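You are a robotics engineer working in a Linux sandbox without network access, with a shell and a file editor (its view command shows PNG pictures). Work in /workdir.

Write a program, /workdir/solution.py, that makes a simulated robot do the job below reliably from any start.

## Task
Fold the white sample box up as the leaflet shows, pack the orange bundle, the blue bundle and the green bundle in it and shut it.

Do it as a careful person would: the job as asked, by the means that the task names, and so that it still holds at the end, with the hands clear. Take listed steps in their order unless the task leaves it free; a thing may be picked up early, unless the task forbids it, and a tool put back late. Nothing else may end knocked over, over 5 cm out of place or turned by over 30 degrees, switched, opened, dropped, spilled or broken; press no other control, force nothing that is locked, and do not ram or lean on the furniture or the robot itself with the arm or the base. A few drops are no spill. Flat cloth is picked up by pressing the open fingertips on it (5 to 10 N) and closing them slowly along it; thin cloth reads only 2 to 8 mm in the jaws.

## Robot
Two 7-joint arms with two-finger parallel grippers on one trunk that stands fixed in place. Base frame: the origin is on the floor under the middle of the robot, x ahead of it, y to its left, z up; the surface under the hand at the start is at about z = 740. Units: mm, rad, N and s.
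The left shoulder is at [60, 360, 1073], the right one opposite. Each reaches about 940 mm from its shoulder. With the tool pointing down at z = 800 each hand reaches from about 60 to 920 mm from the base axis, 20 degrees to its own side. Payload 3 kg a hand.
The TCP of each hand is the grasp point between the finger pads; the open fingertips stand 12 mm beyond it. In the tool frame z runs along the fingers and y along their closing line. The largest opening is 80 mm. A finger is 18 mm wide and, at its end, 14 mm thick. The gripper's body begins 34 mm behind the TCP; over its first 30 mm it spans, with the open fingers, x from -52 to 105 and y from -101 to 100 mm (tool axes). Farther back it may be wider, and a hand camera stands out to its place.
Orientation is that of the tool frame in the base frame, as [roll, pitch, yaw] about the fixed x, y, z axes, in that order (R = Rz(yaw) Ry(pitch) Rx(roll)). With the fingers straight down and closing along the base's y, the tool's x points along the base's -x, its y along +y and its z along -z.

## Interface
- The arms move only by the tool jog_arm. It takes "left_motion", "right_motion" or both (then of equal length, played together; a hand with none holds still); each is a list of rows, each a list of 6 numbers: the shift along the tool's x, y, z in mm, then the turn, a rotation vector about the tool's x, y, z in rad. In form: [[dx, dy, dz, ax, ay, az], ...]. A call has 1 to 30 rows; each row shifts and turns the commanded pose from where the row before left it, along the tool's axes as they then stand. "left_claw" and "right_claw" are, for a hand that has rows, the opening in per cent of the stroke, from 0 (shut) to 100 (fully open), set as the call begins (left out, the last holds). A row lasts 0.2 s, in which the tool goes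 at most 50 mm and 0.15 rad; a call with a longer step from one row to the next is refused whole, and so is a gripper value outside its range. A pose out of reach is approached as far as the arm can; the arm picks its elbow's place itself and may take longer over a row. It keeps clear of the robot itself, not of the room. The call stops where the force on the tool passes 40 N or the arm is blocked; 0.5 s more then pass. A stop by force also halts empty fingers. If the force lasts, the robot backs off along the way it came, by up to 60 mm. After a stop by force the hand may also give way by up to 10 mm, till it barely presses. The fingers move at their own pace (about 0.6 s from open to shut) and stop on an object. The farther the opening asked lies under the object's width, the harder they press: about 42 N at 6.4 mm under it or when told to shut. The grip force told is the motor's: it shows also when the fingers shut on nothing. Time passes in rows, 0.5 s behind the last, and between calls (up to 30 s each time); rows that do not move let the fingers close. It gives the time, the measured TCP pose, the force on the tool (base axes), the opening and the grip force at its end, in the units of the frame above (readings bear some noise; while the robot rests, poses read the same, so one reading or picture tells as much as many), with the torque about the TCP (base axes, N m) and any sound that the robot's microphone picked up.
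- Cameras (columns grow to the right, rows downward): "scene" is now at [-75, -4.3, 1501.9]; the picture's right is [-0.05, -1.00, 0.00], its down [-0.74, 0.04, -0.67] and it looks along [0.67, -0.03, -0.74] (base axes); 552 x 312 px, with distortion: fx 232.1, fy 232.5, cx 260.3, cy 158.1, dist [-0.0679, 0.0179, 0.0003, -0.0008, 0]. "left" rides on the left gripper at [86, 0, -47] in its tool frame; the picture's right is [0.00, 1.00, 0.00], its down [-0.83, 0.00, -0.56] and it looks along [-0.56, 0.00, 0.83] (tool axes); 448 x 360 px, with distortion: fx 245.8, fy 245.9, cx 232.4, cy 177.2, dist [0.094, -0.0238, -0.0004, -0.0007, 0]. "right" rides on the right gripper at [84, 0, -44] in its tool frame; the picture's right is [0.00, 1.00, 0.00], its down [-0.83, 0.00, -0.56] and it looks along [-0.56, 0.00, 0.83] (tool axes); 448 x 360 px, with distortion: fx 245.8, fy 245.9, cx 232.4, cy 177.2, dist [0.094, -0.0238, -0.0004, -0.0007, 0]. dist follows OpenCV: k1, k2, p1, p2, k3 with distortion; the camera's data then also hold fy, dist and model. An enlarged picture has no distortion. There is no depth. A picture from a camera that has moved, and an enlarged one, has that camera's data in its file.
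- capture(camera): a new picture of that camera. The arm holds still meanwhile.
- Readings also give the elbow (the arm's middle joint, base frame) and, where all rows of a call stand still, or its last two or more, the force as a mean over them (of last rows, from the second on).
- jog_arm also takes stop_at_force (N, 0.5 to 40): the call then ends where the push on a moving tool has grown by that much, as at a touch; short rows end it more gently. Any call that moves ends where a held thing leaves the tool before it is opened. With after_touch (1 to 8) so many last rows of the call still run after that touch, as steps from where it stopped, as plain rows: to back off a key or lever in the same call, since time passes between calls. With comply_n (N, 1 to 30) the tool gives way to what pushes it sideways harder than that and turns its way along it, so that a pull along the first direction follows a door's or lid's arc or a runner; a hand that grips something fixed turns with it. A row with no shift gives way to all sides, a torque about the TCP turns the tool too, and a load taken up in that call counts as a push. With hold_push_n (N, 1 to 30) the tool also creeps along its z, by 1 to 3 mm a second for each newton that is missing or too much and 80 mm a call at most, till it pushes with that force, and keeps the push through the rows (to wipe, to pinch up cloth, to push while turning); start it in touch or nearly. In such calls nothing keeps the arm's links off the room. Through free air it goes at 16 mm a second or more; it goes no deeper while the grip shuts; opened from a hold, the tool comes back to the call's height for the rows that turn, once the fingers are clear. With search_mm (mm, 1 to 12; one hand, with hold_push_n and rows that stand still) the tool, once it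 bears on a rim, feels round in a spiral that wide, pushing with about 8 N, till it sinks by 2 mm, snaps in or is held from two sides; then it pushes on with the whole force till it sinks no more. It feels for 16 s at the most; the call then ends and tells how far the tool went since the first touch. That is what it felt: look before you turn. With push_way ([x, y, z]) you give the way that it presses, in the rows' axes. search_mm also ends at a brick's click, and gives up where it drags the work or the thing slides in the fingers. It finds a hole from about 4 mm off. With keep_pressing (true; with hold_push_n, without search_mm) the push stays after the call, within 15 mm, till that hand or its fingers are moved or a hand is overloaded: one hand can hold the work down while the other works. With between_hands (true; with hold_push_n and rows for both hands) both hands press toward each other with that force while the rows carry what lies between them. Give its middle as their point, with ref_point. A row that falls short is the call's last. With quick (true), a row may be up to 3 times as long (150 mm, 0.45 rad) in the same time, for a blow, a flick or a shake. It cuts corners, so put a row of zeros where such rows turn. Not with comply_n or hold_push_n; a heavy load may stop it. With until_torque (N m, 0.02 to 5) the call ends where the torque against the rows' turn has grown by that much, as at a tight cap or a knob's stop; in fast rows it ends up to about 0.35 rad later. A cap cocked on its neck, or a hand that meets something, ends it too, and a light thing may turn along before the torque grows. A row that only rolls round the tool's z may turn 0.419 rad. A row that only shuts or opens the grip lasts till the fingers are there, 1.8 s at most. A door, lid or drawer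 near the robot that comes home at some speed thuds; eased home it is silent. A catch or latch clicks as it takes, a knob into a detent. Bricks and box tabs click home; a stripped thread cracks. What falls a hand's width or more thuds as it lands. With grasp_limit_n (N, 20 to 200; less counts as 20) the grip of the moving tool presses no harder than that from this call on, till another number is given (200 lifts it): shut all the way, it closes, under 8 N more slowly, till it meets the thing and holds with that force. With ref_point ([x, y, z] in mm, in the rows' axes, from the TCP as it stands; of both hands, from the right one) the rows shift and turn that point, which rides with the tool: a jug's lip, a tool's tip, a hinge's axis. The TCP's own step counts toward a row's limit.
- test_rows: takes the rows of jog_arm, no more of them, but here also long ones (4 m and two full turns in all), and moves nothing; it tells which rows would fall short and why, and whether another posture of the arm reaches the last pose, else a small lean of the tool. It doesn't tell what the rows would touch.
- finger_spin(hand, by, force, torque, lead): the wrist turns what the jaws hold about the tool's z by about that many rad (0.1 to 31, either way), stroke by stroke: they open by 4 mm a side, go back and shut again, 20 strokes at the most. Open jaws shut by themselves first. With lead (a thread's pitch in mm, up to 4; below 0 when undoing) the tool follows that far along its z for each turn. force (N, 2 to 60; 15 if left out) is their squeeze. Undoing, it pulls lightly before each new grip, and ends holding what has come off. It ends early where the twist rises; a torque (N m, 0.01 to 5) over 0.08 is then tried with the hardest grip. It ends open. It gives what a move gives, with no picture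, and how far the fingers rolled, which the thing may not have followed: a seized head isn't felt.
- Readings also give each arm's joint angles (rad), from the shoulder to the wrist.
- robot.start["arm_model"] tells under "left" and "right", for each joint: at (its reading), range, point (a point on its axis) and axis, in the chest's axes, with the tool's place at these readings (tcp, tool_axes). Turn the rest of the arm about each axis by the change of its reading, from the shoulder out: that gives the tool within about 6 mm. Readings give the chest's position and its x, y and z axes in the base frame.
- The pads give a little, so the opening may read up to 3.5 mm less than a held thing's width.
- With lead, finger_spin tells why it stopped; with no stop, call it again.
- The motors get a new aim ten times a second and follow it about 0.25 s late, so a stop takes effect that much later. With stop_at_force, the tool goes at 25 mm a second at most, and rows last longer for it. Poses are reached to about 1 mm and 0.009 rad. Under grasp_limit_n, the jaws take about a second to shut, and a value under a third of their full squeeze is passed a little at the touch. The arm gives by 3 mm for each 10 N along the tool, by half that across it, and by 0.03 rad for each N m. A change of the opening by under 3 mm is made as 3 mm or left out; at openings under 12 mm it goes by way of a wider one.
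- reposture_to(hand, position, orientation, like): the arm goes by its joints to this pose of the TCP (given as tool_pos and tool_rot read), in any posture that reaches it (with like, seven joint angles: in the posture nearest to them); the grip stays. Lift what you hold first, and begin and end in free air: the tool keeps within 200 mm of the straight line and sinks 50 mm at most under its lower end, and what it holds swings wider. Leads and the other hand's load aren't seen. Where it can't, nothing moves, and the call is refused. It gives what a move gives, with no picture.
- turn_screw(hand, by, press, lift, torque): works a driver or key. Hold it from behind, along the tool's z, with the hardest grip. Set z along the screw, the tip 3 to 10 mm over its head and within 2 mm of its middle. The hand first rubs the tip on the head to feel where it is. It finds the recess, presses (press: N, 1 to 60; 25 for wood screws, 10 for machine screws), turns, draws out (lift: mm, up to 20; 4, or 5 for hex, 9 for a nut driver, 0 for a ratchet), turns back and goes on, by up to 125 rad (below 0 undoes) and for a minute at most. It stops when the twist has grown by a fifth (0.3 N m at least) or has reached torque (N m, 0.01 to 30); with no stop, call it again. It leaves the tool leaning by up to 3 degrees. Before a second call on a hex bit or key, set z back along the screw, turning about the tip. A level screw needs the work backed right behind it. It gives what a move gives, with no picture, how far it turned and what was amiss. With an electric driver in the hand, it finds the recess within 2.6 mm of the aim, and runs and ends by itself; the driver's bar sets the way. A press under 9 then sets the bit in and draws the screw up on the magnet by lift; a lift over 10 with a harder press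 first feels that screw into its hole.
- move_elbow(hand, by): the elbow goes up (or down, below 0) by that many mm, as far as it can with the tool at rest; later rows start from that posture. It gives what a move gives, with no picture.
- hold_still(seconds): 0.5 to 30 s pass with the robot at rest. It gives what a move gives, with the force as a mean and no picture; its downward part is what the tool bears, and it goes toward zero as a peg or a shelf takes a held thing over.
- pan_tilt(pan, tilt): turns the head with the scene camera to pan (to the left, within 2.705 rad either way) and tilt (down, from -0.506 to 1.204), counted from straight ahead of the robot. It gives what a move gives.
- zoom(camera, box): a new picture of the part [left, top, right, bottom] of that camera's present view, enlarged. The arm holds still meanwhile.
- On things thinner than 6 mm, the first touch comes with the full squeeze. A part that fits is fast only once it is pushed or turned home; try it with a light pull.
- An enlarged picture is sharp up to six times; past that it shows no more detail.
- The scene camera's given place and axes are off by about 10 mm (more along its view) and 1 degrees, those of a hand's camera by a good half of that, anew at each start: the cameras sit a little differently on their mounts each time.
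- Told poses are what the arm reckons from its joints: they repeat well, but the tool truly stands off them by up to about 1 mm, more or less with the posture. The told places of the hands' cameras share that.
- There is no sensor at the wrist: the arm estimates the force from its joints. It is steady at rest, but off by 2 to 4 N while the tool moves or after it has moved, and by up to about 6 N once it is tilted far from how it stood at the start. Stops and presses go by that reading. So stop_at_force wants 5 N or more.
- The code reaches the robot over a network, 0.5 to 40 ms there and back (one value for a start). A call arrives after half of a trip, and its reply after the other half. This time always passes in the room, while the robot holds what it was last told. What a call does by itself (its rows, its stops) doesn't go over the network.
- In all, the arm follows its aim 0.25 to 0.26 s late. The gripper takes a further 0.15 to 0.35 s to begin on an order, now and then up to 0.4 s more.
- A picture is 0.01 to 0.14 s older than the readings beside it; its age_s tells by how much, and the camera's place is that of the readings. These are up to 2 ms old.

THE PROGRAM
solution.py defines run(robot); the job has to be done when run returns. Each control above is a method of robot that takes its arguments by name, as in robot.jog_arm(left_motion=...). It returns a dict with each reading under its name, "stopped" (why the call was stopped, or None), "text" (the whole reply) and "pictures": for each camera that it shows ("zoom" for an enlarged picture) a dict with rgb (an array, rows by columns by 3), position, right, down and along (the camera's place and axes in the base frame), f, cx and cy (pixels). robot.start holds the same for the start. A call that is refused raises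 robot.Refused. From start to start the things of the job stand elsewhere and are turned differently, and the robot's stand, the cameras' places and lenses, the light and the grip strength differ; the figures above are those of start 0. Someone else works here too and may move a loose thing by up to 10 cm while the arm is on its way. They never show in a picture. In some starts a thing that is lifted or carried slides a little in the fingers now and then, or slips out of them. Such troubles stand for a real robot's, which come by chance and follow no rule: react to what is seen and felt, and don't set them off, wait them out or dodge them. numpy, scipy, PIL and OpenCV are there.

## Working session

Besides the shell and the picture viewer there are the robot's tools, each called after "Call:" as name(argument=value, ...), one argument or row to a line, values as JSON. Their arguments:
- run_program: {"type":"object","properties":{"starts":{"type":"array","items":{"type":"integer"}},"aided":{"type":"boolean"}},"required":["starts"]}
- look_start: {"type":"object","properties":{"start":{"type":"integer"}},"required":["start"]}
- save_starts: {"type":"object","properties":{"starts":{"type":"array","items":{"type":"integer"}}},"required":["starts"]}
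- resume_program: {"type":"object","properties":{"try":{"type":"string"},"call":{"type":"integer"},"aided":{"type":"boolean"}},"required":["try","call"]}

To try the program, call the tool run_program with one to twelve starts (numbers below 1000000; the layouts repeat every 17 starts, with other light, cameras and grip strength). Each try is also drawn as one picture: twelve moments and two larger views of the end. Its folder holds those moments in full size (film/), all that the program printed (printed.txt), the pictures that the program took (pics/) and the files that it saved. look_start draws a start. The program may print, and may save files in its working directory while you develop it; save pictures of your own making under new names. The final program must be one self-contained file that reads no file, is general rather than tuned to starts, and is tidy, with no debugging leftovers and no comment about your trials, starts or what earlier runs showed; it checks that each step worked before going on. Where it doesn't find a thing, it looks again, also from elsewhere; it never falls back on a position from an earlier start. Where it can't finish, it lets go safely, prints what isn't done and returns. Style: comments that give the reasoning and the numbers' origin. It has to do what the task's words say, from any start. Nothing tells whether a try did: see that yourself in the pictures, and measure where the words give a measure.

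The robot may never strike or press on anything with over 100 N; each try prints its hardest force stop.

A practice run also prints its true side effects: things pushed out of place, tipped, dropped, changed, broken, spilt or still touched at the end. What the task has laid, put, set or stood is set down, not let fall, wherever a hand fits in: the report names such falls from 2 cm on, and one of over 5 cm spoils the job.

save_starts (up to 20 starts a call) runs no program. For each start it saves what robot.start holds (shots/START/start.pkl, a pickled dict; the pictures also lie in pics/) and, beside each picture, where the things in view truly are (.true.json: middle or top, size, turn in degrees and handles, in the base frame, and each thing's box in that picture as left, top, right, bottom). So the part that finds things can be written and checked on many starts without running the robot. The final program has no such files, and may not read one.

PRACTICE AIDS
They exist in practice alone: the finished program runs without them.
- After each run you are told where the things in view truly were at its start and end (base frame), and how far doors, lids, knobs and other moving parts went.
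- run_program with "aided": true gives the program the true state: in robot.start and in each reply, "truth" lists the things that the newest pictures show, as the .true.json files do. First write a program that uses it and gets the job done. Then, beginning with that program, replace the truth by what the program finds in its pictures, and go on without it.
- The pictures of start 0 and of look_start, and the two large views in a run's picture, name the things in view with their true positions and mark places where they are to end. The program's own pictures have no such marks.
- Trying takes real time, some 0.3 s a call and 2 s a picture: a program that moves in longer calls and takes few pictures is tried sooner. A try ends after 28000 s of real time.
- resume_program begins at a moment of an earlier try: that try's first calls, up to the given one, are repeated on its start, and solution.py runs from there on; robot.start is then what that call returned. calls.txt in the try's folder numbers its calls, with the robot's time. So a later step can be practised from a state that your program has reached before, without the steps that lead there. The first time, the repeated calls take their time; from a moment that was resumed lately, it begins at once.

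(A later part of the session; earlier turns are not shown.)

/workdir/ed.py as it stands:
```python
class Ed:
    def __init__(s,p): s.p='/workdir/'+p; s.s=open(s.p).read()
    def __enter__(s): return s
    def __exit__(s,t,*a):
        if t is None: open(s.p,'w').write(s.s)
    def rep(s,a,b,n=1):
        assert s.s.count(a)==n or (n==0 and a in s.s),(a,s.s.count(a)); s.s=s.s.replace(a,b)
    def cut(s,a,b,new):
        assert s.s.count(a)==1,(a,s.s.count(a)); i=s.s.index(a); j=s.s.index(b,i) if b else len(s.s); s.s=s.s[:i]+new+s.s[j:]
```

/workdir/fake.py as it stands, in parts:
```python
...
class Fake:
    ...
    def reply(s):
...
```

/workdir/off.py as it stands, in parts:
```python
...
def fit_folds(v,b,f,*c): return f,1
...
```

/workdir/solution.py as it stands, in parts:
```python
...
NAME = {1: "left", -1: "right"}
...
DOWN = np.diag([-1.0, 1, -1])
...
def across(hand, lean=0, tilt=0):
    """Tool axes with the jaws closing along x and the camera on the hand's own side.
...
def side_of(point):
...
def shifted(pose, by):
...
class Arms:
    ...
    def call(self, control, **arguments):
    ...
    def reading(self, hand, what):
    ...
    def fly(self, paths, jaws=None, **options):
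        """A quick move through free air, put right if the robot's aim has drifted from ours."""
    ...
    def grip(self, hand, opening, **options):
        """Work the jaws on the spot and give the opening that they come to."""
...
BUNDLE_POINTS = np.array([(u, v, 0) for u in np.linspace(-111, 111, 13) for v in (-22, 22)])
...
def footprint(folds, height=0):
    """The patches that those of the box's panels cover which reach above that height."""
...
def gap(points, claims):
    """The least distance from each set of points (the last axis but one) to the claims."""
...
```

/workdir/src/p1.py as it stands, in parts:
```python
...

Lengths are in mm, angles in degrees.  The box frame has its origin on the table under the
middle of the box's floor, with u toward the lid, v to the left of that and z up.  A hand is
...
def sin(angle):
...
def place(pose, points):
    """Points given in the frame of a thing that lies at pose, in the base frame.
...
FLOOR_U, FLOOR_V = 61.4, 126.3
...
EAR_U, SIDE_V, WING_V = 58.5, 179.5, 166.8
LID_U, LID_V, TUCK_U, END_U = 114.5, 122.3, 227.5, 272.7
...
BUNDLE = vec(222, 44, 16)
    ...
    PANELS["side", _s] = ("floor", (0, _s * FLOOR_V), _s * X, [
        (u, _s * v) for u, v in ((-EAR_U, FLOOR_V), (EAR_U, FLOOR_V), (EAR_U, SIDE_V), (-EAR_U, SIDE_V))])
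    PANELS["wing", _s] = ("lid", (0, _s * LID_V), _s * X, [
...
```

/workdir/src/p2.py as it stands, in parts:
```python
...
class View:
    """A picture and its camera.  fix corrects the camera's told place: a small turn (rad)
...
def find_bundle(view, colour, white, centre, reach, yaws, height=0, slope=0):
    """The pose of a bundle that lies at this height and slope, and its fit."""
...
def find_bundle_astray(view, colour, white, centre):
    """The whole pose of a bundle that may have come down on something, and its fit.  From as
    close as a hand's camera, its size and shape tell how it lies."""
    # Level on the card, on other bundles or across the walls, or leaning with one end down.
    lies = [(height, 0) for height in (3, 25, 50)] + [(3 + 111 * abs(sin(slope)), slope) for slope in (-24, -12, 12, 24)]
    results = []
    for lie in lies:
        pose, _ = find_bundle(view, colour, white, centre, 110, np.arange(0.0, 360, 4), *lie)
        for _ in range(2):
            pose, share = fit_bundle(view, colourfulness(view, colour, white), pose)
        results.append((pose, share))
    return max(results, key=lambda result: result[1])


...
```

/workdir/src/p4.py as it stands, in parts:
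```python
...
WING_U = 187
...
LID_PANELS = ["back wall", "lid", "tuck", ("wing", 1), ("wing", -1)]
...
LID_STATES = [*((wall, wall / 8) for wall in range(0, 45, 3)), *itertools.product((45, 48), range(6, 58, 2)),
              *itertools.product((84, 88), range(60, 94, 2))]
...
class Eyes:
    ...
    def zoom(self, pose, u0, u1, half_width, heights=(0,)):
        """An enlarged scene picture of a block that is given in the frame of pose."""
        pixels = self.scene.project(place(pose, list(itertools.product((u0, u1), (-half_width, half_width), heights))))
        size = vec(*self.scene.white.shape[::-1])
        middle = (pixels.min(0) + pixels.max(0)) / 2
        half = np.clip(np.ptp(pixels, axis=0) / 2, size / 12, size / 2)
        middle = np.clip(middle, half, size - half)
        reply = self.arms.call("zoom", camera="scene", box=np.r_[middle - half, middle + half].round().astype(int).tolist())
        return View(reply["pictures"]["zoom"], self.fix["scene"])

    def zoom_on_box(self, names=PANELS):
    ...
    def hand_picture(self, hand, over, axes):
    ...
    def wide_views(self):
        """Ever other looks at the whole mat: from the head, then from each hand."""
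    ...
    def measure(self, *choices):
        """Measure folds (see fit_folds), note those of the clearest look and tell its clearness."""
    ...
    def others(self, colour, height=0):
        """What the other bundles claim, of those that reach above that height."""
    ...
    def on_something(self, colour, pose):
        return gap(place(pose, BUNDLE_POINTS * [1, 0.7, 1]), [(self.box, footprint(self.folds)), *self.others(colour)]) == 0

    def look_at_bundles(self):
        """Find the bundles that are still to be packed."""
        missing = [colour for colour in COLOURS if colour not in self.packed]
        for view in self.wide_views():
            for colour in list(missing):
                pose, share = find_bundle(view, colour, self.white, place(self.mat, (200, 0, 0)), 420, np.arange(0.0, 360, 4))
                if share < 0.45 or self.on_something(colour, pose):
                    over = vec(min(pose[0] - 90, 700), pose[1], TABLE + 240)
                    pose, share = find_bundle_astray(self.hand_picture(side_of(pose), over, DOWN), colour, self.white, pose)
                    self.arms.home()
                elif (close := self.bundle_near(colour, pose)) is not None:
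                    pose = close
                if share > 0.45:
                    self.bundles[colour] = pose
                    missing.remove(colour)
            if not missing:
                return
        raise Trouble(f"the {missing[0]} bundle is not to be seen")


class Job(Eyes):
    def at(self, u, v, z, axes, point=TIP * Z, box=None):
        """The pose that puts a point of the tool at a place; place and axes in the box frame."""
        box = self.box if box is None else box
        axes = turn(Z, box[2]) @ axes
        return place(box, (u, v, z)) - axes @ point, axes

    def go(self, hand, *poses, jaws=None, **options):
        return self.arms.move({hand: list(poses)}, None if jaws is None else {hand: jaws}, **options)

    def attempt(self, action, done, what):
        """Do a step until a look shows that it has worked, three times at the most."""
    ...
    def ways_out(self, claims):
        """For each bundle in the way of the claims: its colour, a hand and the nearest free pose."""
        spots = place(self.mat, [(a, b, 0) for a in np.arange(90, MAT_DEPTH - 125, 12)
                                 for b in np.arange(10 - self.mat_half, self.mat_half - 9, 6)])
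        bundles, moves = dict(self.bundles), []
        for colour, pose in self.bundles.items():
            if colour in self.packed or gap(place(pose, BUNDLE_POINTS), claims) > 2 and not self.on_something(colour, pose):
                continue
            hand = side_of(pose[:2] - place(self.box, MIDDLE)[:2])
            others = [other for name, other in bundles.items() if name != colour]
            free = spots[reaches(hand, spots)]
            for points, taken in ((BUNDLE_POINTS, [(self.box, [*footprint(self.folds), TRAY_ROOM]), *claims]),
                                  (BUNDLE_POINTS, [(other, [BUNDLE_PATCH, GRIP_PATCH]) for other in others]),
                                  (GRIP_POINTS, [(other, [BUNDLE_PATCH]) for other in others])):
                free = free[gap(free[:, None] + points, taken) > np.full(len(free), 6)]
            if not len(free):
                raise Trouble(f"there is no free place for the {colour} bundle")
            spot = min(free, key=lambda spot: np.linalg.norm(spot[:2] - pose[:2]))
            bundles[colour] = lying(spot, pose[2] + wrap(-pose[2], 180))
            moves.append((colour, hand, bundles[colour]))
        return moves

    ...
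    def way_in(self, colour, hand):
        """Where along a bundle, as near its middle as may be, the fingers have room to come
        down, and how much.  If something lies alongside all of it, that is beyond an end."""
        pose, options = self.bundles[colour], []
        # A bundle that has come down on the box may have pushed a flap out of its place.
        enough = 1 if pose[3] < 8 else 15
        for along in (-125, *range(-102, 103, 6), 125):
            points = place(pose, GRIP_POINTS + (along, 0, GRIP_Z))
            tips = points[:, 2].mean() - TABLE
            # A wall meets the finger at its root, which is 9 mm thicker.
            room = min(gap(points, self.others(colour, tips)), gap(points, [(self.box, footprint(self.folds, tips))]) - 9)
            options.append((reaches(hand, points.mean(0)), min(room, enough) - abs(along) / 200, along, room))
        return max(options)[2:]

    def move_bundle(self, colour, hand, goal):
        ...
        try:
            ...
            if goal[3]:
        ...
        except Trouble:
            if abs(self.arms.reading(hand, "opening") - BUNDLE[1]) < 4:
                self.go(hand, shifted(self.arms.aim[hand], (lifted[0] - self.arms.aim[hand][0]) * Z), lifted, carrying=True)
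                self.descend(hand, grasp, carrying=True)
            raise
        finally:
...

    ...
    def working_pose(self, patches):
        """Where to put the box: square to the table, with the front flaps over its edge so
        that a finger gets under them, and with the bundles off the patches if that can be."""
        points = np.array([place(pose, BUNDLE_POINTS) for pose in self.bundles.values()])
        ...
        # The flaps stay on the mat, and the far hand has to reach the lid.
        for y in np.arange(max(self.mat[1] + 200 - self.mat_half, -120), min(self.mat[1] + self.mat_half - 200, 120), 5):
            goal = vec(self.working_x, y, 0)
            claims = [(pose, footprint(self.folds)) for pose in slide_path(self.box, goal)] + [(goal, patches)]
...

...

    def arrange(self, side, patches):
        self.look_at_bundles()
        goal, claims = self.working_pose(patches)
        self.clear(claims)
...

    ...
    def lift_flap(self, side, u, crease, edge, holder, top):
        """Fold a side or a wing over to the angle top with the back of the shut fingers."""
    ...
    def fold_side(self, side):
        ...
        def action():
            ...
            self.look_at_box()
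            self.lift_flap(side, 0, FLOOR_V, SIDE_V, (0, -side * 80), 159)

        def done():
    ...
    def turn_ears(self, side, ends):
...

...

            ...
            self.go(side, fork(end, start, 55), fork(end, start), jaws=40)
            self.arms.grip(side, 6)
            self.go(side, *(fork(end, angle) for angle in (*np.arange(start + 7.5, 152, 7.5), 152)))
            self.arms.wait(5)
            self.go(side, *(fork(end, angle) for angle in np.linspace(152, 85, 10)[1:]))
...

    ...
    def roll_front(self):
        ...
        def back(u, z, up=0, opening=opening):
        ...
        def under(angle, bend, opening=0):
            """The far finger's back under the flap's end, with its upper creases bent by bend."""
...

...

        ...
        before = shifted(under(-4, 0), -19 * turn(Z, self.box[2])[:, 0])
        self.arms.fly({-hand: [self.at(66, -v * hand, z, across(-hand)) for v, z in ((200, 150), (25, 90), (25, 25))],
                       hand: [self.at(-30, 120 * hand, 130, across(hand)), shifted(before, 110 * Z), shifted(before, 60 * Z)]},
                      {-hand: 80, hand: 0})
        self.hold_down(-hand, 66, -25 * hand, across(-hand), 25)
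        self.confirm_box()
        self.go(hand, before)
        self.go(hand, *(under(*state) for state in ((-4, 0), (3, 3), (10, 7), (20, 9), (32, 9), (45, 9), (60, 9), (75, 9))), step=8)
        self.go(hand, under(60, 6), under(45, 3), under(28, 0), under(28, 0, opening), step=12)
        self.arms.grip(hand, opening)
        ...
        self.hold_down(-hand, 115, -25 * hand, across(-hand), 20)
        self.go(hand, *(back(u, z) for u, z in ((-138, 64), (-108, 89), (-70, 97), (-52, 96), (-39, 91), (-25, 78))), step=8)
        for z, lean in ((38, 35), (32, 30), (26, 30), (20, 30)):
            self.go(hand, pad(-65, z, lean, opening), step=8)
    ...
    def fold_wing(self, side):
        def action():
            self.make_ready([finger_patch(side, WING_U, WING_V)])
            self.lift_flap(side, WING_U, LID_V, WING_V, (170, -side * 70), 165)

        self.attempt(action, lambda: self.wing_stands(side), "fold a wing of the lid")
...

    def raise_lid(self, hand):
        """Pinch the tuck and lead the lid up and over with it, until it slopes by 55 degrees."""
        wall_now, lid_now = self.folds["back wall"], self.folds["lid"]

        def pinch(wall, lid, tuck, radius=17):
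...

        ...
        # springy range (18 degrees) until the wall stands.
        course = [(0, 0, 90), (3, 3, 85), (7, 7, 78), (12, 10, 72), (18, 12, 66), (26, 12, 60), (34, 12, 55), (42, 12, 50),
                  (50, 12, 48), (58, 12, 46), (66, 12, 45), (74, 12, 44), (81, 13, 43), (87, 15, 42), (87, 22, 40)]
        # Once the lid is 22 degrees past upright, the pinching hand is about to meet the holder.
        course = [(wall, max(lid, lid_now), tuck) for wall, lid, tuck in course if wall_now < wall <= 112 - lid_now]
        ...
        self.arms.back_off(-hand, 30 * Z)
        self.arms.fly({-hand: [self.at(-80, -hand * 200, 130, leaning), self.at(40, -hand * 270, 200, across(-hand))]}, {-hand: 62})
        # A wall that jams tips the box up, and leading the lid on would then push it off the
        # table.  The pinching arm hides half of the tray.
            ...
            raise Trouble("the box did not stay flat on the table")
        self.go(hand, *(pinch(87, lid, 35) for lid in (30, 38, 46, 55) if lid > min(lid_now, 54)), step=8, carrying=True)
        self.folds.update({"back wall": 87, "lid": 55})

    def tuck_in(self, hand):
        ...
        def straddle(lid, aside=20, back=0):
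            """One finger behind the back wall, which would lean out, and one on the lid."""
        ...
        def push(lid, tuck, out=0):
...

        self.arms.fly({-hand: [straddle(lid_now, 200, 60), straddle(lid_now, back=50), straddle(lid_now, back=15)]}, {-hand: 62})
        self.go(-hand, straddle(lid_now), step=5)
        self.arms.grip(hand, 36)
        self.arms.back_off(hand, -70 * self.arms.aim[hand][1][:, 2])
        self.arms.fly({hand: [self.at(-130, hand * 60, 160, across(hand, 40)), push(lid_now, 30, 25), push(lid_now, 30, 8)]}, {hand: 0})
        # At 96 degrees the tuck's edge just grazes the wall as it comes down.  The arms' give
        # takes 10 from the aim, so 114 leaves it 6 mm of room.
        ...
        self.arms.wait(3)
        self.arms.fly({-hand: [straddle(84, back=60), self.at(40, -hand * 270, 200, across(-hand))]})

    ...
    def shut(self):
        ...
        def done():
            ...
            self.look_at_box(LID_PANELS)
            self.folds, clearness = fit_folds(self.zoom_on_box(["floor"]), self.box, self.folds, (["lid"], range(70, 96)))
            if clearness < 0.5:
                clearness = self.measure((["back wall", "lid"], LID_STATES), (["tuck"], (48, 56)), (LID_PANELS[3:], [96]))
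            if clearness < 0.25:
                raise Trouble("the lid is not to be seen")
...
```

```bash
cd /workdir && cp -r src src_bak && cat > e1.py <<'E'
from ed import Ed
with Ed('src/p1.py') as e:
    e.rep('''Lengths are in mm, angles''','''The cameras are first set right on the flat blank, whose die-cut is known.  From then on a model
of the folded box is fitted to the pictures before and after each step, and a step that has not
worked is done again.  Mostly one hand pins the card to the table while the other folds it.

Lengths are in mm, angles''')
    e.rep('''        (u, _s * v) for u, v in ((-EAR_U, FLOOR_V), (EAR_U, FLOOR_V), (EAR_U, SIDE_V), (-EAR_U, SIDE_V))])''','''        (u, _s * v) for u, v in ((-EAR_U, FLOOR_V), (EAR_U, FLOOR_V), (EAR_U, SIDE_V), (-EAR_U, SIDE_V))])''')
with Ed('src/p2.py') as e:
    e.rep('''    lies = [(height, 0) for height in (3, 25, 50)] + [(3 + 111 * abs(sin(slope)), slope) for slope in (-24, -12, 12, 24)]
''','''    lies = [(height, 0) for height in (3, 25, 50)]
    lies += [(3 + BUNDLE[0] / 2 * abs(sin(slope)), slope) for slope in (-24, -12, 12, 24)]
''')
with Ed('src/p4.py') as e:
    e.rep('''        reply = self.arms.call("zoom", camera="scene", box=np.r_[middle - half, middle + half].round().astype(int).tolist())
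        return View(reply["pictures"]["zoom"], self.fix["scene"])
''','''        part = np.r_[middle - half, middle + half].round().astype(int).tolist()
        return View(self.arms.call("zoom", camera="scene", box=part)["pictures"]["zoom"], self.fix["scene"])
''')
    e.rep('''        return gap(place(pose, BUNDLE_POINTS * [1, 0.7, 1]), [(self.box, footprint(self.folds)), *self.others(colour)]) == 0
''','''        """Whether a bundle at pose overlaps the box or another bundle by more than a few mm."""
        claims = [(self.box, footprint(self.folds)), *self.others(colour)]
        return gap(place(pose, BUNDLE_POINTS * [1, 0.7, 1]), claims) == 0
''')
    e.rep('''        for view in self.wide_views():
            for colour in list(missing):
                pose, share = find_bundle(view, colour, self.white, place(self.mat, (200, 0, 0)), 420, np.arange(0.0, 360, 4))
''','''        middle = place(self.mat, (200, 0, 0))
        for view in self.wide_views():
            for colour in list(missing):
                pose, share = find_bundle(view, colour, self.white, middle, 420, np.arange(0.0, 360, 4))
''')
    e.rep('''                    pose, share = find_bundle_astray(self.hand_picture(side_of(pose), over, DOWN), colour, self.white, pose)
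''','''                    near_view = self.hand_picture(side_of(pose), over, DOWN)
                    pose, share = find_bundle_astray(near_view, colour, self.white, pose)
''')
    e.rep('''            if colour in self.packed or gap(place(pose, BUNDLE_POINTS), claims) > 2 and not self.on_something(colour, pose):
                continue
''','''            in_the_way = gap(place(pose, BUNDLE_POINTS), claims) <= 2 or self.on_something(colour, pose)
            if colour in self.packed or not in_the_way:
                continue
''')
    e.rep('''            room = min(gap(points, self.others(colour, tips)), gap(points, [(self.box, footprint(self.folds, tips))]) - 9)
''','''            room = min(gap(points, self.others(colour, tips)),
                       gap(points, [(self.box, footprint(self.folds, tips))]) - 9)
''')
    e.rep('''            if abs(self.arms.reading(hand, "opening") - BUNDLE[1]) < 4:
                self.go(hand, shifted(self.arms.aim[hand], (lifted[0] - self.arms.aim[hand][0]) * Z), lifted, carrying=True)
''','''            # A bundle that is still in the jaws is laid back where it came from.
            if abs(self.arms.reading(hand, "opening") - BUNDLE[1]) < 4:
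                here = self.arms.aim[hand]
                self.go(hand, shifted(here, (lifted[0] - here[0]) * Z), lifted, carrying=True)
''')
    e.rep('''        for y in np.arange(max(self.mat[1] + 200 - self.mat_half, -120), min(self.mat[1] + self.mat_half - 200, 120), 5):
''','''        leeway = self.mat_half - 200
        for y in np.arange(max(self.mat[1] - leeway, -120), min(self.mat[1] + leeway, 120), 5):
''')
    e.rep('''        self.arms.fly({-hand: [self.at(66, -v * hand, z, across(-hand)) for v, z in ((200, 150), (25, 90), (25, 25))],
                       hand: [self.at(-30, 120 * hand, 130, across(hand)), shifted(before, 110 * Z), shifted(before, 60 * Z)]},
                      {-hand: 80, hand: 0})
''','''        holder_way = [self.at(66, -v * hand, z, across(-hand)) for v, z in ((200, 150), (25, 90), (25, 25))]
        own_way = [self.at(-30, 120 * hand, 130, across(hand)), shifted(before, 110 * Z), shifted(before, 60 * Z)]
        self.arms.fly({-hand: holder_way, hand: own_way}, {-hand: 80, hand: 0})
''')
    e.rep('''        self.go(hand, *(under(*state) for state in ((-4, 0), (3, 3), (10, 7), (20, 9), (32, 9), (45, 9), (60, 9), (75, 9))), step=8)
''','''        rise = ((-4, 0), (3, 3), (10, 7), (20, 9), (32, 9), (45, 9), (60, 9), (75, 9))
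        self.go(hand, *(under(*state) for state in rise), step=8)
''')
    e.rep('''        self.go(hand, *(back(u, z) for u, z in ((-138, 64), (-108, 89), (-70, 97), (-52, 96), (-39, 91), (-25, 78))), step=8)
''','''        curl = ((-138, 64), (-108, 89), (-70, 97), (-52, 96), (-39, 91), (-25, 78))
        self.go(hand, *(back(u, z) for u, z in curl), step=8)
''')
    e.rep('''        course = [(0, 0, 90), (3, 3, 85), (7, 7, 78), (12, 10, 72), (18, 12, 66), (26, 12, 60), (34, 12, 55), (42, 12, 50),
                  (50, 12, 48), (58, 12, 46), (66, 12, 45), (74, 12, 44), (81, 13, 43), (87, 15, 42), (87, 22, 40)]
''','''        course = [(3, 3, 85), (7, 7, 78), (12, 10, 72), (18, 12, 66), (26, 12, 60), (34, 12, 55), (42, 12, 50),
                  (50, 12, 48), (58, 12, 46), (66, 12, 45), (74, 12, 44), (81, 13, 43), (87, 15, 42), (87, 22, 40)]
''')
    e.rep('''        self.arms.fly({-hand: [self.at(-80, -hand * 200, 130, leaning), self.at(40, -hand * 270, 200, across(-hand))]}, {-hand: 62})
''','''        self.arms.fly({-hand: [self.at(-80, -hand * 200, 130, leaning), self.beside_box(-hand)]}, {-hand: 62})
''')
    e.rep('''self.at(40, -hand * 270, 200, across(-hand))]})''','''self.beside_box(-hand)]})''')
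    e.rep('''    def raise_lid(self, hand):
''','''    def beside_box(self, hand):
        """Where a hand is clear of the lid's swing and of the other arm."""
        return self.at(40, hand * 270, 200, across(hand))

    def raise_lid(self, hand):
''')
    e.rep('''        self.go(hand, *(pinch(87, lid, 35) for lid in (30, 38, 46, 55) if lid > min(lid_now, 54)), step=8, carrying=True)
''','''        onward = [pinch(87, lid, 35) for lid in (30, 38, 46) if lid > lid_now]
        self.go(hand, *onward, pinch(87, 55, 35), step=8, carrying=True)
''')
    e.rep('''        self.arms.fly({-hand: [straddle(lid_now, 200, 60), straddle(lid_now, back=50), straddle(lid_now, back=15)]}, {-hand: 62})
''','''        way_on = [straddle(lid_now, 200, 60), straddle(lid_now, back=50), straddle(lid_now, back=15)]
        self.arms.fly({-hand: way_on}, {-hand: 62})
''')
    e.rep('''        self.arms.fly({hand: [self.at(-130, hand * 60, 160, across(hand, 40)), push(lid_now, 30, 25), push(lid_now, 30, 8)]}, {hand: 0})
''','''        way_round = [self.at(-130, hand * 60, 160, across(hand, 40)), push(lid_now, 30, 25), push(lid_now, 30, 8)]
        self.arms.fly({hand: way_round}, {hand: 0})
''')
    e.rep('''            self.folds, clearness = fit_folds(self.zoom_on_box(["floor"]), self.box, self.folds, (["lid"], range(70, 96)))
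            if clearness < 0.5:
                clearness = self.measure((["back wall", "lid"], LID_STATES), (["tuck"], (48, 56)), (LID_PANELS[3:], [96]))
''','''            view = self.zoom_on_box(["floor"])
            self.folds, clearness = fit_folds(view, self.box, self.folds, (["lid"], range(70, 96)))
            # A lid that is nearly down shows its printed frame plainly; else it has sprung open.
            if clearness < 0.5:
                wings = [("wing", side) for side in NAME]
                clearness = self.measure((["back wall", "lid"], LID_STATES), (["tuck"], (48, 56)), (wings, [96]))
''')
    e.rep('''        """Where to put the box: square to the table, with the front flaps over its edge so
        that a finger gets under them, and with the bundles off the patches if that can be."""''','''        """Where to put the box, and what it claims on the way: square to the table, with the front
        flaps over its edge so that a finger gets under them, and with the bundles off the patches
        if that can be."""''')
    e.rep('''    def arrange(self, side, patches):
''','''    def arrange(self, side, patches):
        """Make room for the box and take it by this side to a working pose."""
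''')
    e.rep('''class Job(Eyes):
''','''class Job(Eyes):
    """Does the steps of the leaflet, and packs the bundles before the lid is raised."""

''')
    e.rep('''            self.lift_flap(side, 0, FLOOR_V, SIDE_V, (0, -side * 80), 159)
''','''            # With the arm's give, 159 degrees come to 155, of which the crease keeps 91.
            self.lift_flap(side, 0, FLOOR_V, SIDE_V, (0, -side * 80), 159)
''')
    e.rep('''            self.lift_flap(side, WING_U, LID_V, WING_V, (170, -side * 70), 165)
''','''            # Of 165 degrees the crease keeps 96.
            self.lift_flap(side, WING_U, LID_V, WING_V, (170, -side * 70), 165)
''')
    e.rep('''            self.arms.grip(side, 6)
''','''            self.arms.grip(side, 6)
            # With the fork's play, 152 degrees come to 147, of which the crease keeps 86.
''')
E
python3 e1.py; awk 'length>120' src/p[1-4].py; python3 off.py 0 3 2>&1 | cut -c1-150; cat src/p[1-4].py > solution.py; python3 -m pyflakes solution.py; python3 -c "import solution"; grep -n -i "run0\|start [0-9]\|trial\|debug\|TODO\|truth" solution.py; grep -n "#" solution.py | sed -n '40,140p' | cut -c1-135
```

```text
0 fold_ears      arms  50 nub/nub | short 0 0 | low 46 lbody | q4min 1.25 | lim 0.42 l2 | xmax 812  [526. -60.   0.]
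0 shut           arms  28 nub/l6 | short 0 0 | low 24 rnub | q4min 1.16 | lim 0.11 r4 | xmax 861  [526. -60.   0.]
   aside blue -1 [ 599. -349. -161.] -> [ 601. -351. -180.]
3 fold_ears      arms  50 nub/nub | short 0 0 | low 46 lbody | q4min 1.16 | lim 0.39 r4 | xmax 812  [ 526. -110.    0.]
3 shut           arms  28 nub/l6 | short 0 0 | low 24 rnub | q4min 1.23 | lim 0.07 l7 | xmax 861  [526. -40.   0.]
751:# greater height the hand's body passes over a side, and the pads still have 6 mm of the bundle.
753:# A carried bundle's underside: 15 mm above the walls, or 8 mm above another bundle.
755:# The stack's place: the middle between the inner wall with the tuck and the back ears.
757:# An opening that holds the card with half of the full squeeze.
759:# The height of the folded front wall's top, which is also that of the shut lid.
762:# Where back wall and lid come to rest when they are let go on the way up: first the wall's
763:# crease yields, then the lid's, and at last the tuck or the wings hold both.
821:            # The windows are wide because the camera is not yet set right.
831:            # Two places far apart for each of two turns of the hand: the shifts show how
832:            # the camera is turned, the turns show how it is shifted.
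877:        # Such a look is good to 2 mm, and a hand that is already there may be 8 mm out.
908:        # In the hand, its body hides a third of the bundle.
979:        # The last rows are short, as card on a table is hard.
981:        # Begun in the air, the press would overshoot; 3 mm too deep is some 10 N.
997:        # An edge of 3 mm can't be met without feeling for the table first.
1008:        # The flap now stays at 20 degrees, and its edge can be taken 12 mm up the finger,
1009:        # where it won't slip off.
1014:    # ------------------------------------------------------------ making room
1062:        # A bundle that has come down on the box may have pushed a flap out of its place.
1067:            # A wall meets the finger at its root, which is 9 mm thicker.
1105:            # A bundle that is still in the jaws is laid back where it came from.
1134:    # ------------------------------------------------------------ sliding the box
1153:        # The flaps stay on the mat, and the far hand has to reach the lid.
1170:        # For a long turn the near hand has to reach both sides, and its wrist turns further
1171:        # one way than the other.
1205:    # ------------------------------------------------------------ folding
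1222:        # 5 mm too far gives 10 N on the edge, three times what the crease asks.  Tips that
1223:        # slide sideways on the mat judder, so they stay above it.
1237:            # With the arm's give, 159 degrees come to 155, of which the crease keeps 91.
1241:            # On the way over, the ears meet the card and stay bent outward.
1278:            # The wrist turns no further out than this; the open fork still takes the ear in.
1282:            # With the fork's play, 152 degrees come to 147, of which the crease keeps 86.
1305:        # The sides have sagged outward by now, which lifts the ears into the inner wall's way.
1311:        # Leaning back this far, the near hand's wrist would come too close to its shoulder.
1331:        # First break the lowest crease alone: it bears the most while the flap is long.
1332:        # The robot's own stand leaves no more room than this behind the flap.
1344:        # The holder makes way; the far finger then curls the flap over and down inside while
1345:        # the near one comes to rest against the wall.
1355:        # The jaws shut by 8 mm at a time and the hand follows, or the near pad would push the box
1356:        # along.  Rocking the pinch back lifts the tabs over the floor, till the walls lie together.
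1363:        # Rocking it forward drags them down into their slots.
1380:            # Each of the two tabs clicks as it goes home.
1402:            # Of 165 degrees the crease keeps 96.
1413:            # The far finger's pad does the work, which keeps the hand's body off what stands
1414:            # behind the mat.  The lean lifts the near finger over the lid.
1420:        # Tilted away, the holder can stand nearly in line with the push, so the box doesn't turn.
1426:        # This crease is twice as long as a side's; 10 mm too far gives 19 N on its edge.  A
1427:        # push toward the robot bends the arm upward, so the tip has to start on the mat.
1445:            # Round 50 degrees the tuck's edge moves along the line of sight, so the picture
1446:            # only tells that from a tuck that has slipped off early.
1452:    # ------------------------------------------------------------ packing
1466:            # Even if it has fallen into place, a bundle is taken up once more and set down.
1472:                # The tuck has to pass before the stack, and the wings beside it with 5 mm to spare.
1486:    # ------------------------------------------------------------ shutting
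1523:            # The wrist can lean the hand back to just short of level.
1528:        # The back wall's crease has to give first, so the other two are kept within their
1529:        # springy range (18 degrees) until the wall stands.
1532:        # Once the lid is 22 degrees past upright, the pinching hand is about to meet the holder.
1535:        # The holder stands on the front wall's top, leaning away from the coming lid.
1547:        # A wall that jams tips the box up, and leading the lid on would then push it off the
1548:        # table.  The pinching arm hides half of the tray.
1579:        # At 96 degrees the tuck's edge just grazes the wall as it comes down.  The arms' give
1580:        # takes 10 from the aim, so 114 leaves it 6 mm of room.
1585:        # The lid's own spring holds the hand 4 mm back, a tuck that stands on the wall twice that.
1599:        # Tilted and leaning, the fingers' corner is some 5 mm lower than their middle.
1644:            # A lid that is nearly down shows its printed frame plainly; else it has sprung open.
1650:            # Level is 180 degrees, and the picture tells it to within 2.
python3.13: No module named pyflakes
```

```bash
cd /workdir; cp solution.py final.py; md5sum solution.py
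```

```text
5da15ba10c03891f9e91b89afe7d9172  solution.py
```

Call:
run_program(
  starts=[1000,1001,1002,1003,1004,1005,1006,1007,1008,1009],
)

```text
start 1000: the program ran to its end; ended at 705 s after 453 calls; force stops 1, the hardest at 40 N; side effects: none; picture: runs/067_start1000/film.png
truly, at the start (base frame, mm): white sample box middle [584.0, -86.0, 741.0], turned -84.0 degrees; orange bundle middle [545.0, 133.0, 748.0], turned 0.0 degrees; white sample box inside top [586.0, -86.0, 743.0], turned -84.0 degrees; blue bundle middle [591.0, -361.0, 748.0], turned 179.0 degrees; green bundle middle [574.0, 207.0, 748.0], turned 4.0 degrees; white sample box right front ear middle [514.0, -248.0, 741.0], turned to -0.0 degrees (shut 90.0, open 0.0); white sample box right side middle [601.0, -238.0, 741.0], turned to 0.0 degrees (shut 90.0, open 0.0); white sample box left front ear middle [480.0, 56.0, 741.0], turned to -0.0 degrees (shut 90.0, open 0.0); black thumb nut middle [600.0, 308.0, 747.0], turned -90.0 degrees; white sample box left side middle [567.0, 66.0, 741.0], turned to 0.0 degrees (shut 90.0, open 0.0); wire staple middle [550.0, -455.0, 757.0], turned -90.0 degrees; wire staple middle [595.0, -455.0, 757.0], turned -90.0 degrees; white sample box right back ear middle [688.0, -228.0, 741.0], turned to 0.0 degrees (shut 90.0, open 0.0); black thumb nut middle [670.0, 308.0, 747.0], turned -90.0 degrees; wire staple middle [640.0, -455.0, 757.0], turned -90.0 degrees; white sample box left back ear middle [654.0, 76.0, 741.0], turned to 0.0 degrees (shut 90.0, open 0.0)
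truly, at the end (base frame, mm): white sample box middle [526.0, -40.0, 741.0], turned -88.0 degrees; orange bundle middle [528.0, -40.0, 751.0], turned -88.0 degrees; white sample box inside top [527.0, -39.0, 743.0], turned -88.0 degrees; blue bundle middle [528.0, -40.0, 767.0], turned -88.0 degrees; green bundle middle [527.0, -41.0, 783.0], turned -88.0 degrees; wire staple middle [550.0, -455.0, 757.0], turned -90.0 degrees; scrap tray middle [490.0, 410.0, 752.0], turned -90.0 degrees; wire staple middle [595.0, -455.0, 757.0], turned -90.0 degrees; wire staple middle [640.0, -455.0, 757.0], turned -90.0 degrees; black thumb nut middle [600.0, 308.0, 747.0], turned -90.0 degrees; clamp bar middle [670.0, 365.0, 744.0], turned 0.0 degrees; long squeegee middle [663.0, 540.0, 768.0], turned -90.0 degrees; black thumb nut middle [670.0, 308.0, 747.0], turned -90.0 degrees; notched rail middle [520.0, -655.0, 753.0], turned -90.0 degrees; white sample box right lid wing middle [533.0, -160.0, 776.0], turned to 95.4 degrees (shut 90.0, open 0.0); white sample box right side middle [530.0, -166.0, 768.0], turned to 90.6 degrees (shut 90.0, open 0.0)
truly, parts that move: white sample box right front ear turns from 90 (shut) to 0 (open) degrees: -0 at the start, -57.9 to 145.7 on the way, 89.6 at the end; white sample box right side turns from 90 (shut) to 0 (open) degrees: 0 at the start, 0 to 154.6 on the way, 90.6 at the end; white sample box left front ear turns from 90 (shut) to 0 (open) degrees: -0 at the start, -58 to 146.4 on the way, 89.6 at the end; white sample box left side turns from 90 (shut) to 0 (open) degrees: 0 at the start, 0 to 154.6 on the way, 90.6 at the end; white sample box right back ear turns from 90 (shut) to 0 (open) degrees: 0 at the start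, -57.8 to 150.2 on the way, 89.5 at the end; white sample box left back ear turns from 90 (shut) to 0 (open) degrees: 0 at the start, -57.9 to 149.1 on the way, 89.5 at the end; white sample box left lid wing turns from 90 (shut) to 0 (open) degrees: 0 at the start, 0 to 161.3 on the way, 95.3 at the end; white sample box lid turns from 90 (shut) to 0 (open) degrees: -0 at the start, -0 to 91.9 on the way, 91.9 at the end
While trying to lock the front wall: stopped in row 4 (right hand): the force on the tool passed its limit at 40 N (the readings are from after the stop); the commanded pose is now the measured one
The box is folded, packed and shut.

start 1001: the program ran to its end; ended at 476 s after 289 calls; force stops 3, the hardest at 52 N; side effects: none; picture: runs/067_start1001/film.png
truly, at the start (base frame, mm): white sample box middle [591.0, -148.0, 741.0], turned -83.0 degrees; orange bundle middle [624.0, 118.0, 748.0], turned 5.0 degrees; white sample box inside top [593.0, -148.0, 743.0], turned -83.0 degrees; blue bundle middle [582.0, -363.0, 748.0], turned -2.0 degrees; green bundle middle [611.0, 210.0, 748.0], turned -1.0 degrees; wire staple middle [550.0, -455.0, 757.0], turned -90.0 degrees; black thumb nut middle [670.0, 308.0, 747.0], turned -90.0 degrees; white sample box right front ear middle [523.0, -311.0, 741.0], turned to -0.0 degrees (shut 90.0, open 0.0); wire staple middle [595.0, -455.0, 757.0], turned -90.0 degrees; black thumb nut middle [600.0, 308.0, 747.0], turned -90.0 degrees; black thumb nut middle [740.0, 308.0, 747.0], turned -90.0 degrees; white sample box right side middle [610.0, -300.0, 741.0], turned to 0.0 degrees (shut 90.0, open 0.0); wire staple middle [640.0, -455.0, 757.0], turned -90.0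 degrees; clamp bar middle [670.0, 365.0, 744.0], turned 0.0 degrees; white sample box left back ear middle [660.0, 14.0, 741.0], turned to 0.0 degrees (shut 90.0, open 0.0); white sample box right back ear middle [697.0, -289.0, 741.0], turned to 0.0 degrees (shut 90.0, open 0.0)
truly, at the end (base frame, mm): white sample box middle [544.0, -115.0, 742.0], turned -90.0 degrees; orange bundle middle [624.0, 118.0, 748.0], turned 5.0 degrees; white sample box inside top [546.0, -115.0, 743.0], turned -90.0 degrees; blue bundle middle [588.0, -370.0, 748.0], turned 0.0 degrees; green bundle middle [611.0, 210.0, 748.0], turned -1.0 degrees; wire staple middle [550.0, -455.0, 757.0], turned -90.0 degrees; scrap tray middle [490.0, 410.0, 752.0], turned -90.0 degrees; wire staple middle [595.0, -455.0, 757.0], turned -90.0 degrees; wire staple middle [640.0, -455.0, 757.0], turned -90.0 degrees; black thumb nut middle [600.0, 308.0, 747.0], turned -90.0 degrees; white sample box right side middle [545.0, -241.0, 768.0], turned to 90.3 degrees (shut 90.0, open 0.0); white sample box right front ear middle [485.0, -212.0, 768.0], turned to 86.8 degrees (shut 90.0, open 0.0); clamp bar middle [670.0, 365.0, 744.0], turned 0.0 degrees; long squeegee middle [663.0, 540.0, 768.0], turned -90.0 degrees; black thumb nut middle [670.0, 308.0, 747.0], turned -90.0 degrees; white sample box right back ear middle [605.0, -211.0, 768.0], turned to 85.4 degrees (shut 90.0, open 0.0)
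truly, parts that move: white sample box right front ear turns from 90 (shut) to 0 (open) degrees: -0 at the start, -64.3 to 145.6 on the way, 86.8 at the end; white sample box right side turns from 90 (shut) to 0 (open) degrees: 0 at the start, 0 to 156.5 on the way, 90.3 at the end; white sample box left back ear turns from 90 (shut) to 0 (open) degrees: 0 at the start, -56.1 to 150 on the way, 86.5 at the end; white sample box right back ear turns from 90 (shut) to 0 (open) degrees: 0 at the start, -64.2 to 147.9 on the way, 85.4 at the end; white sample box left lid wing turns from 90 (shut) to 0 (open) degrees: 0 at the start, 0 to 0.1 on the way, 0.1 at the end; white sample box lid turns from 90 (shut) to 0 (open) degrees: -0 at the start, -0 to 0.8 on the way, 0 at the end; white sample box back wall turns from 90 (shut) to 0 (open) degrees: -0 at the start, -1.2 to 1.1 on the way, -0 at the end; white sample box lid flap turns from 90 (shut) to 0 (open) degrees: -0 at the start, -0 to -0 on the way, 0 at the end
While trying to lock the front wall: stopped in row 2 (right hand): the force on the tool passed its limit at 40 N (the readings are from after the stop); the commanded pose is now the measured one
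While trying to lock the front wall: stopped in row 22 (left hand): the force on the tool passed its limit at 52 N (the readings are from after the stop); the commanded pose is now the measured one
While trying to lock the front wall: stopped in row 22 (left hand): the force on the tool passed its limit at 44 N (the readings are from after the stop); the commanded pose is now the measured one
Stopped: could not lock the front wall. Not done: fold and lock the front wall; fold the lid's wings and tuck; pack the bundles; shut the lid.

start 1002: the program ran to its end; ended at 625 s after 397 calls; force stops 0; side effects: none; picture: runs/067_start1002/film.png
truly, at the start (base frame, mm): white sample box middle [604.0, -26.0, 741.0], turned -87.0 degrees; orange bundle middle [708.0, 249.0, 748.0], turned 4.0 degrees; white sample box inside top [606.0, -26.0, 743.0], turned -87.0 degrees; blue bundle middle [695.0, -241.0, 748.0], turned 177.0 degrees; green bundle middle [599.0, 324.0, 748.0], turned -4.0 degrees; wire staple middle [645.0, -355.0, 757.0], turned -90.0 degrees; wire staple middle [690.0, -355.0, 757.0], turned -90.0 degrees; wire staple middle [600.0, -355.0, 757.0], turned -90.0 degrees; white sample box left front ear middle [508.0, 122.0, 741.0], turned to -0.0 degrees (shut 90.0, open 0.0); white sample box left side middle [596.0, 127.0, 741.0], turned to 0.0 degrees (shut 90.0, open 0.0); white sample box right side middle [613.0, -179.0, 741.0], turned to 0.0 degrees (shut 90.0, open 0.0); white sample box right back ear middle [700.0, -173.0, 741.0], turned to 0.0 degrees (shut 90.0, open 0.0); white sample box right front ear middle [526.0, -183.0, 741.0], turned to -0.0 degrees (shut 90.0, open 0.0); white sample box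 left back ear middle [683.0, 132.0, 741.0], turned to 0.0 degrees (shut 90.0, open 0.0); white sample box right lid wing middle [786.0, -157.0, 741.0], turned to 0.0 degrees (shut 90.0, open 0.0); black thumb nut middle [650.0, 408.0, 747.0], turned -90.0 degrees
truly, at the end (base frame, mm): white sample box middle [528.0, 7.0, 741.0], turned -91.0 degrees; orange bundle middle [530.0, 7.0, 751.0], turned -91.0 degrees; white sample box inside top [530.0, 7.0, 743.0], turned -91.0 degrees; blue bundle middle [530.0, 7.0, 767.0], turned -91.0 degrees; wire staple middle [600.0, -355.0, 757.0], turned -90.0 degrees; scrap tray middle [540.0, 510.0, 752.0], turned -90.0 degrees; wire staple middle [645.0, -355.0, 757.0], turned -90.0 degrees; notched rail middle [570.0, -555.0, 753.0], turned -90.0 degrees; black thumb nut middle [650.0, 408.0, 747.0], turned -90.0 degrees; wire staple middle [690.0, -355.0, 757.0], turned -90.0 degrees; black thumb nut middle [720.0, 408.0, 747.0], turned -90.0 degrees; clamp bar middle [720.0, 465.0, 744.0], turned 0.0 degrees; white sample box left lid wing middle [533.0, 127.0, 777.0], turned to 94.9 degrees (shut 90.0, open 0.0); white sample box left side middle [529.0, 134.0, 768.0], turned to 90.2 degrees (shut 90.0, open 0.0); white sample box right side middle [526.0, -119.0, 768.0], turned to 90.2 degrees (shut 90.0, open 0.0); white sample box right lid wing middle [530.0, -112.0, 777.0], turned to 97.0 degrees (shut 90.0, open 0.0)
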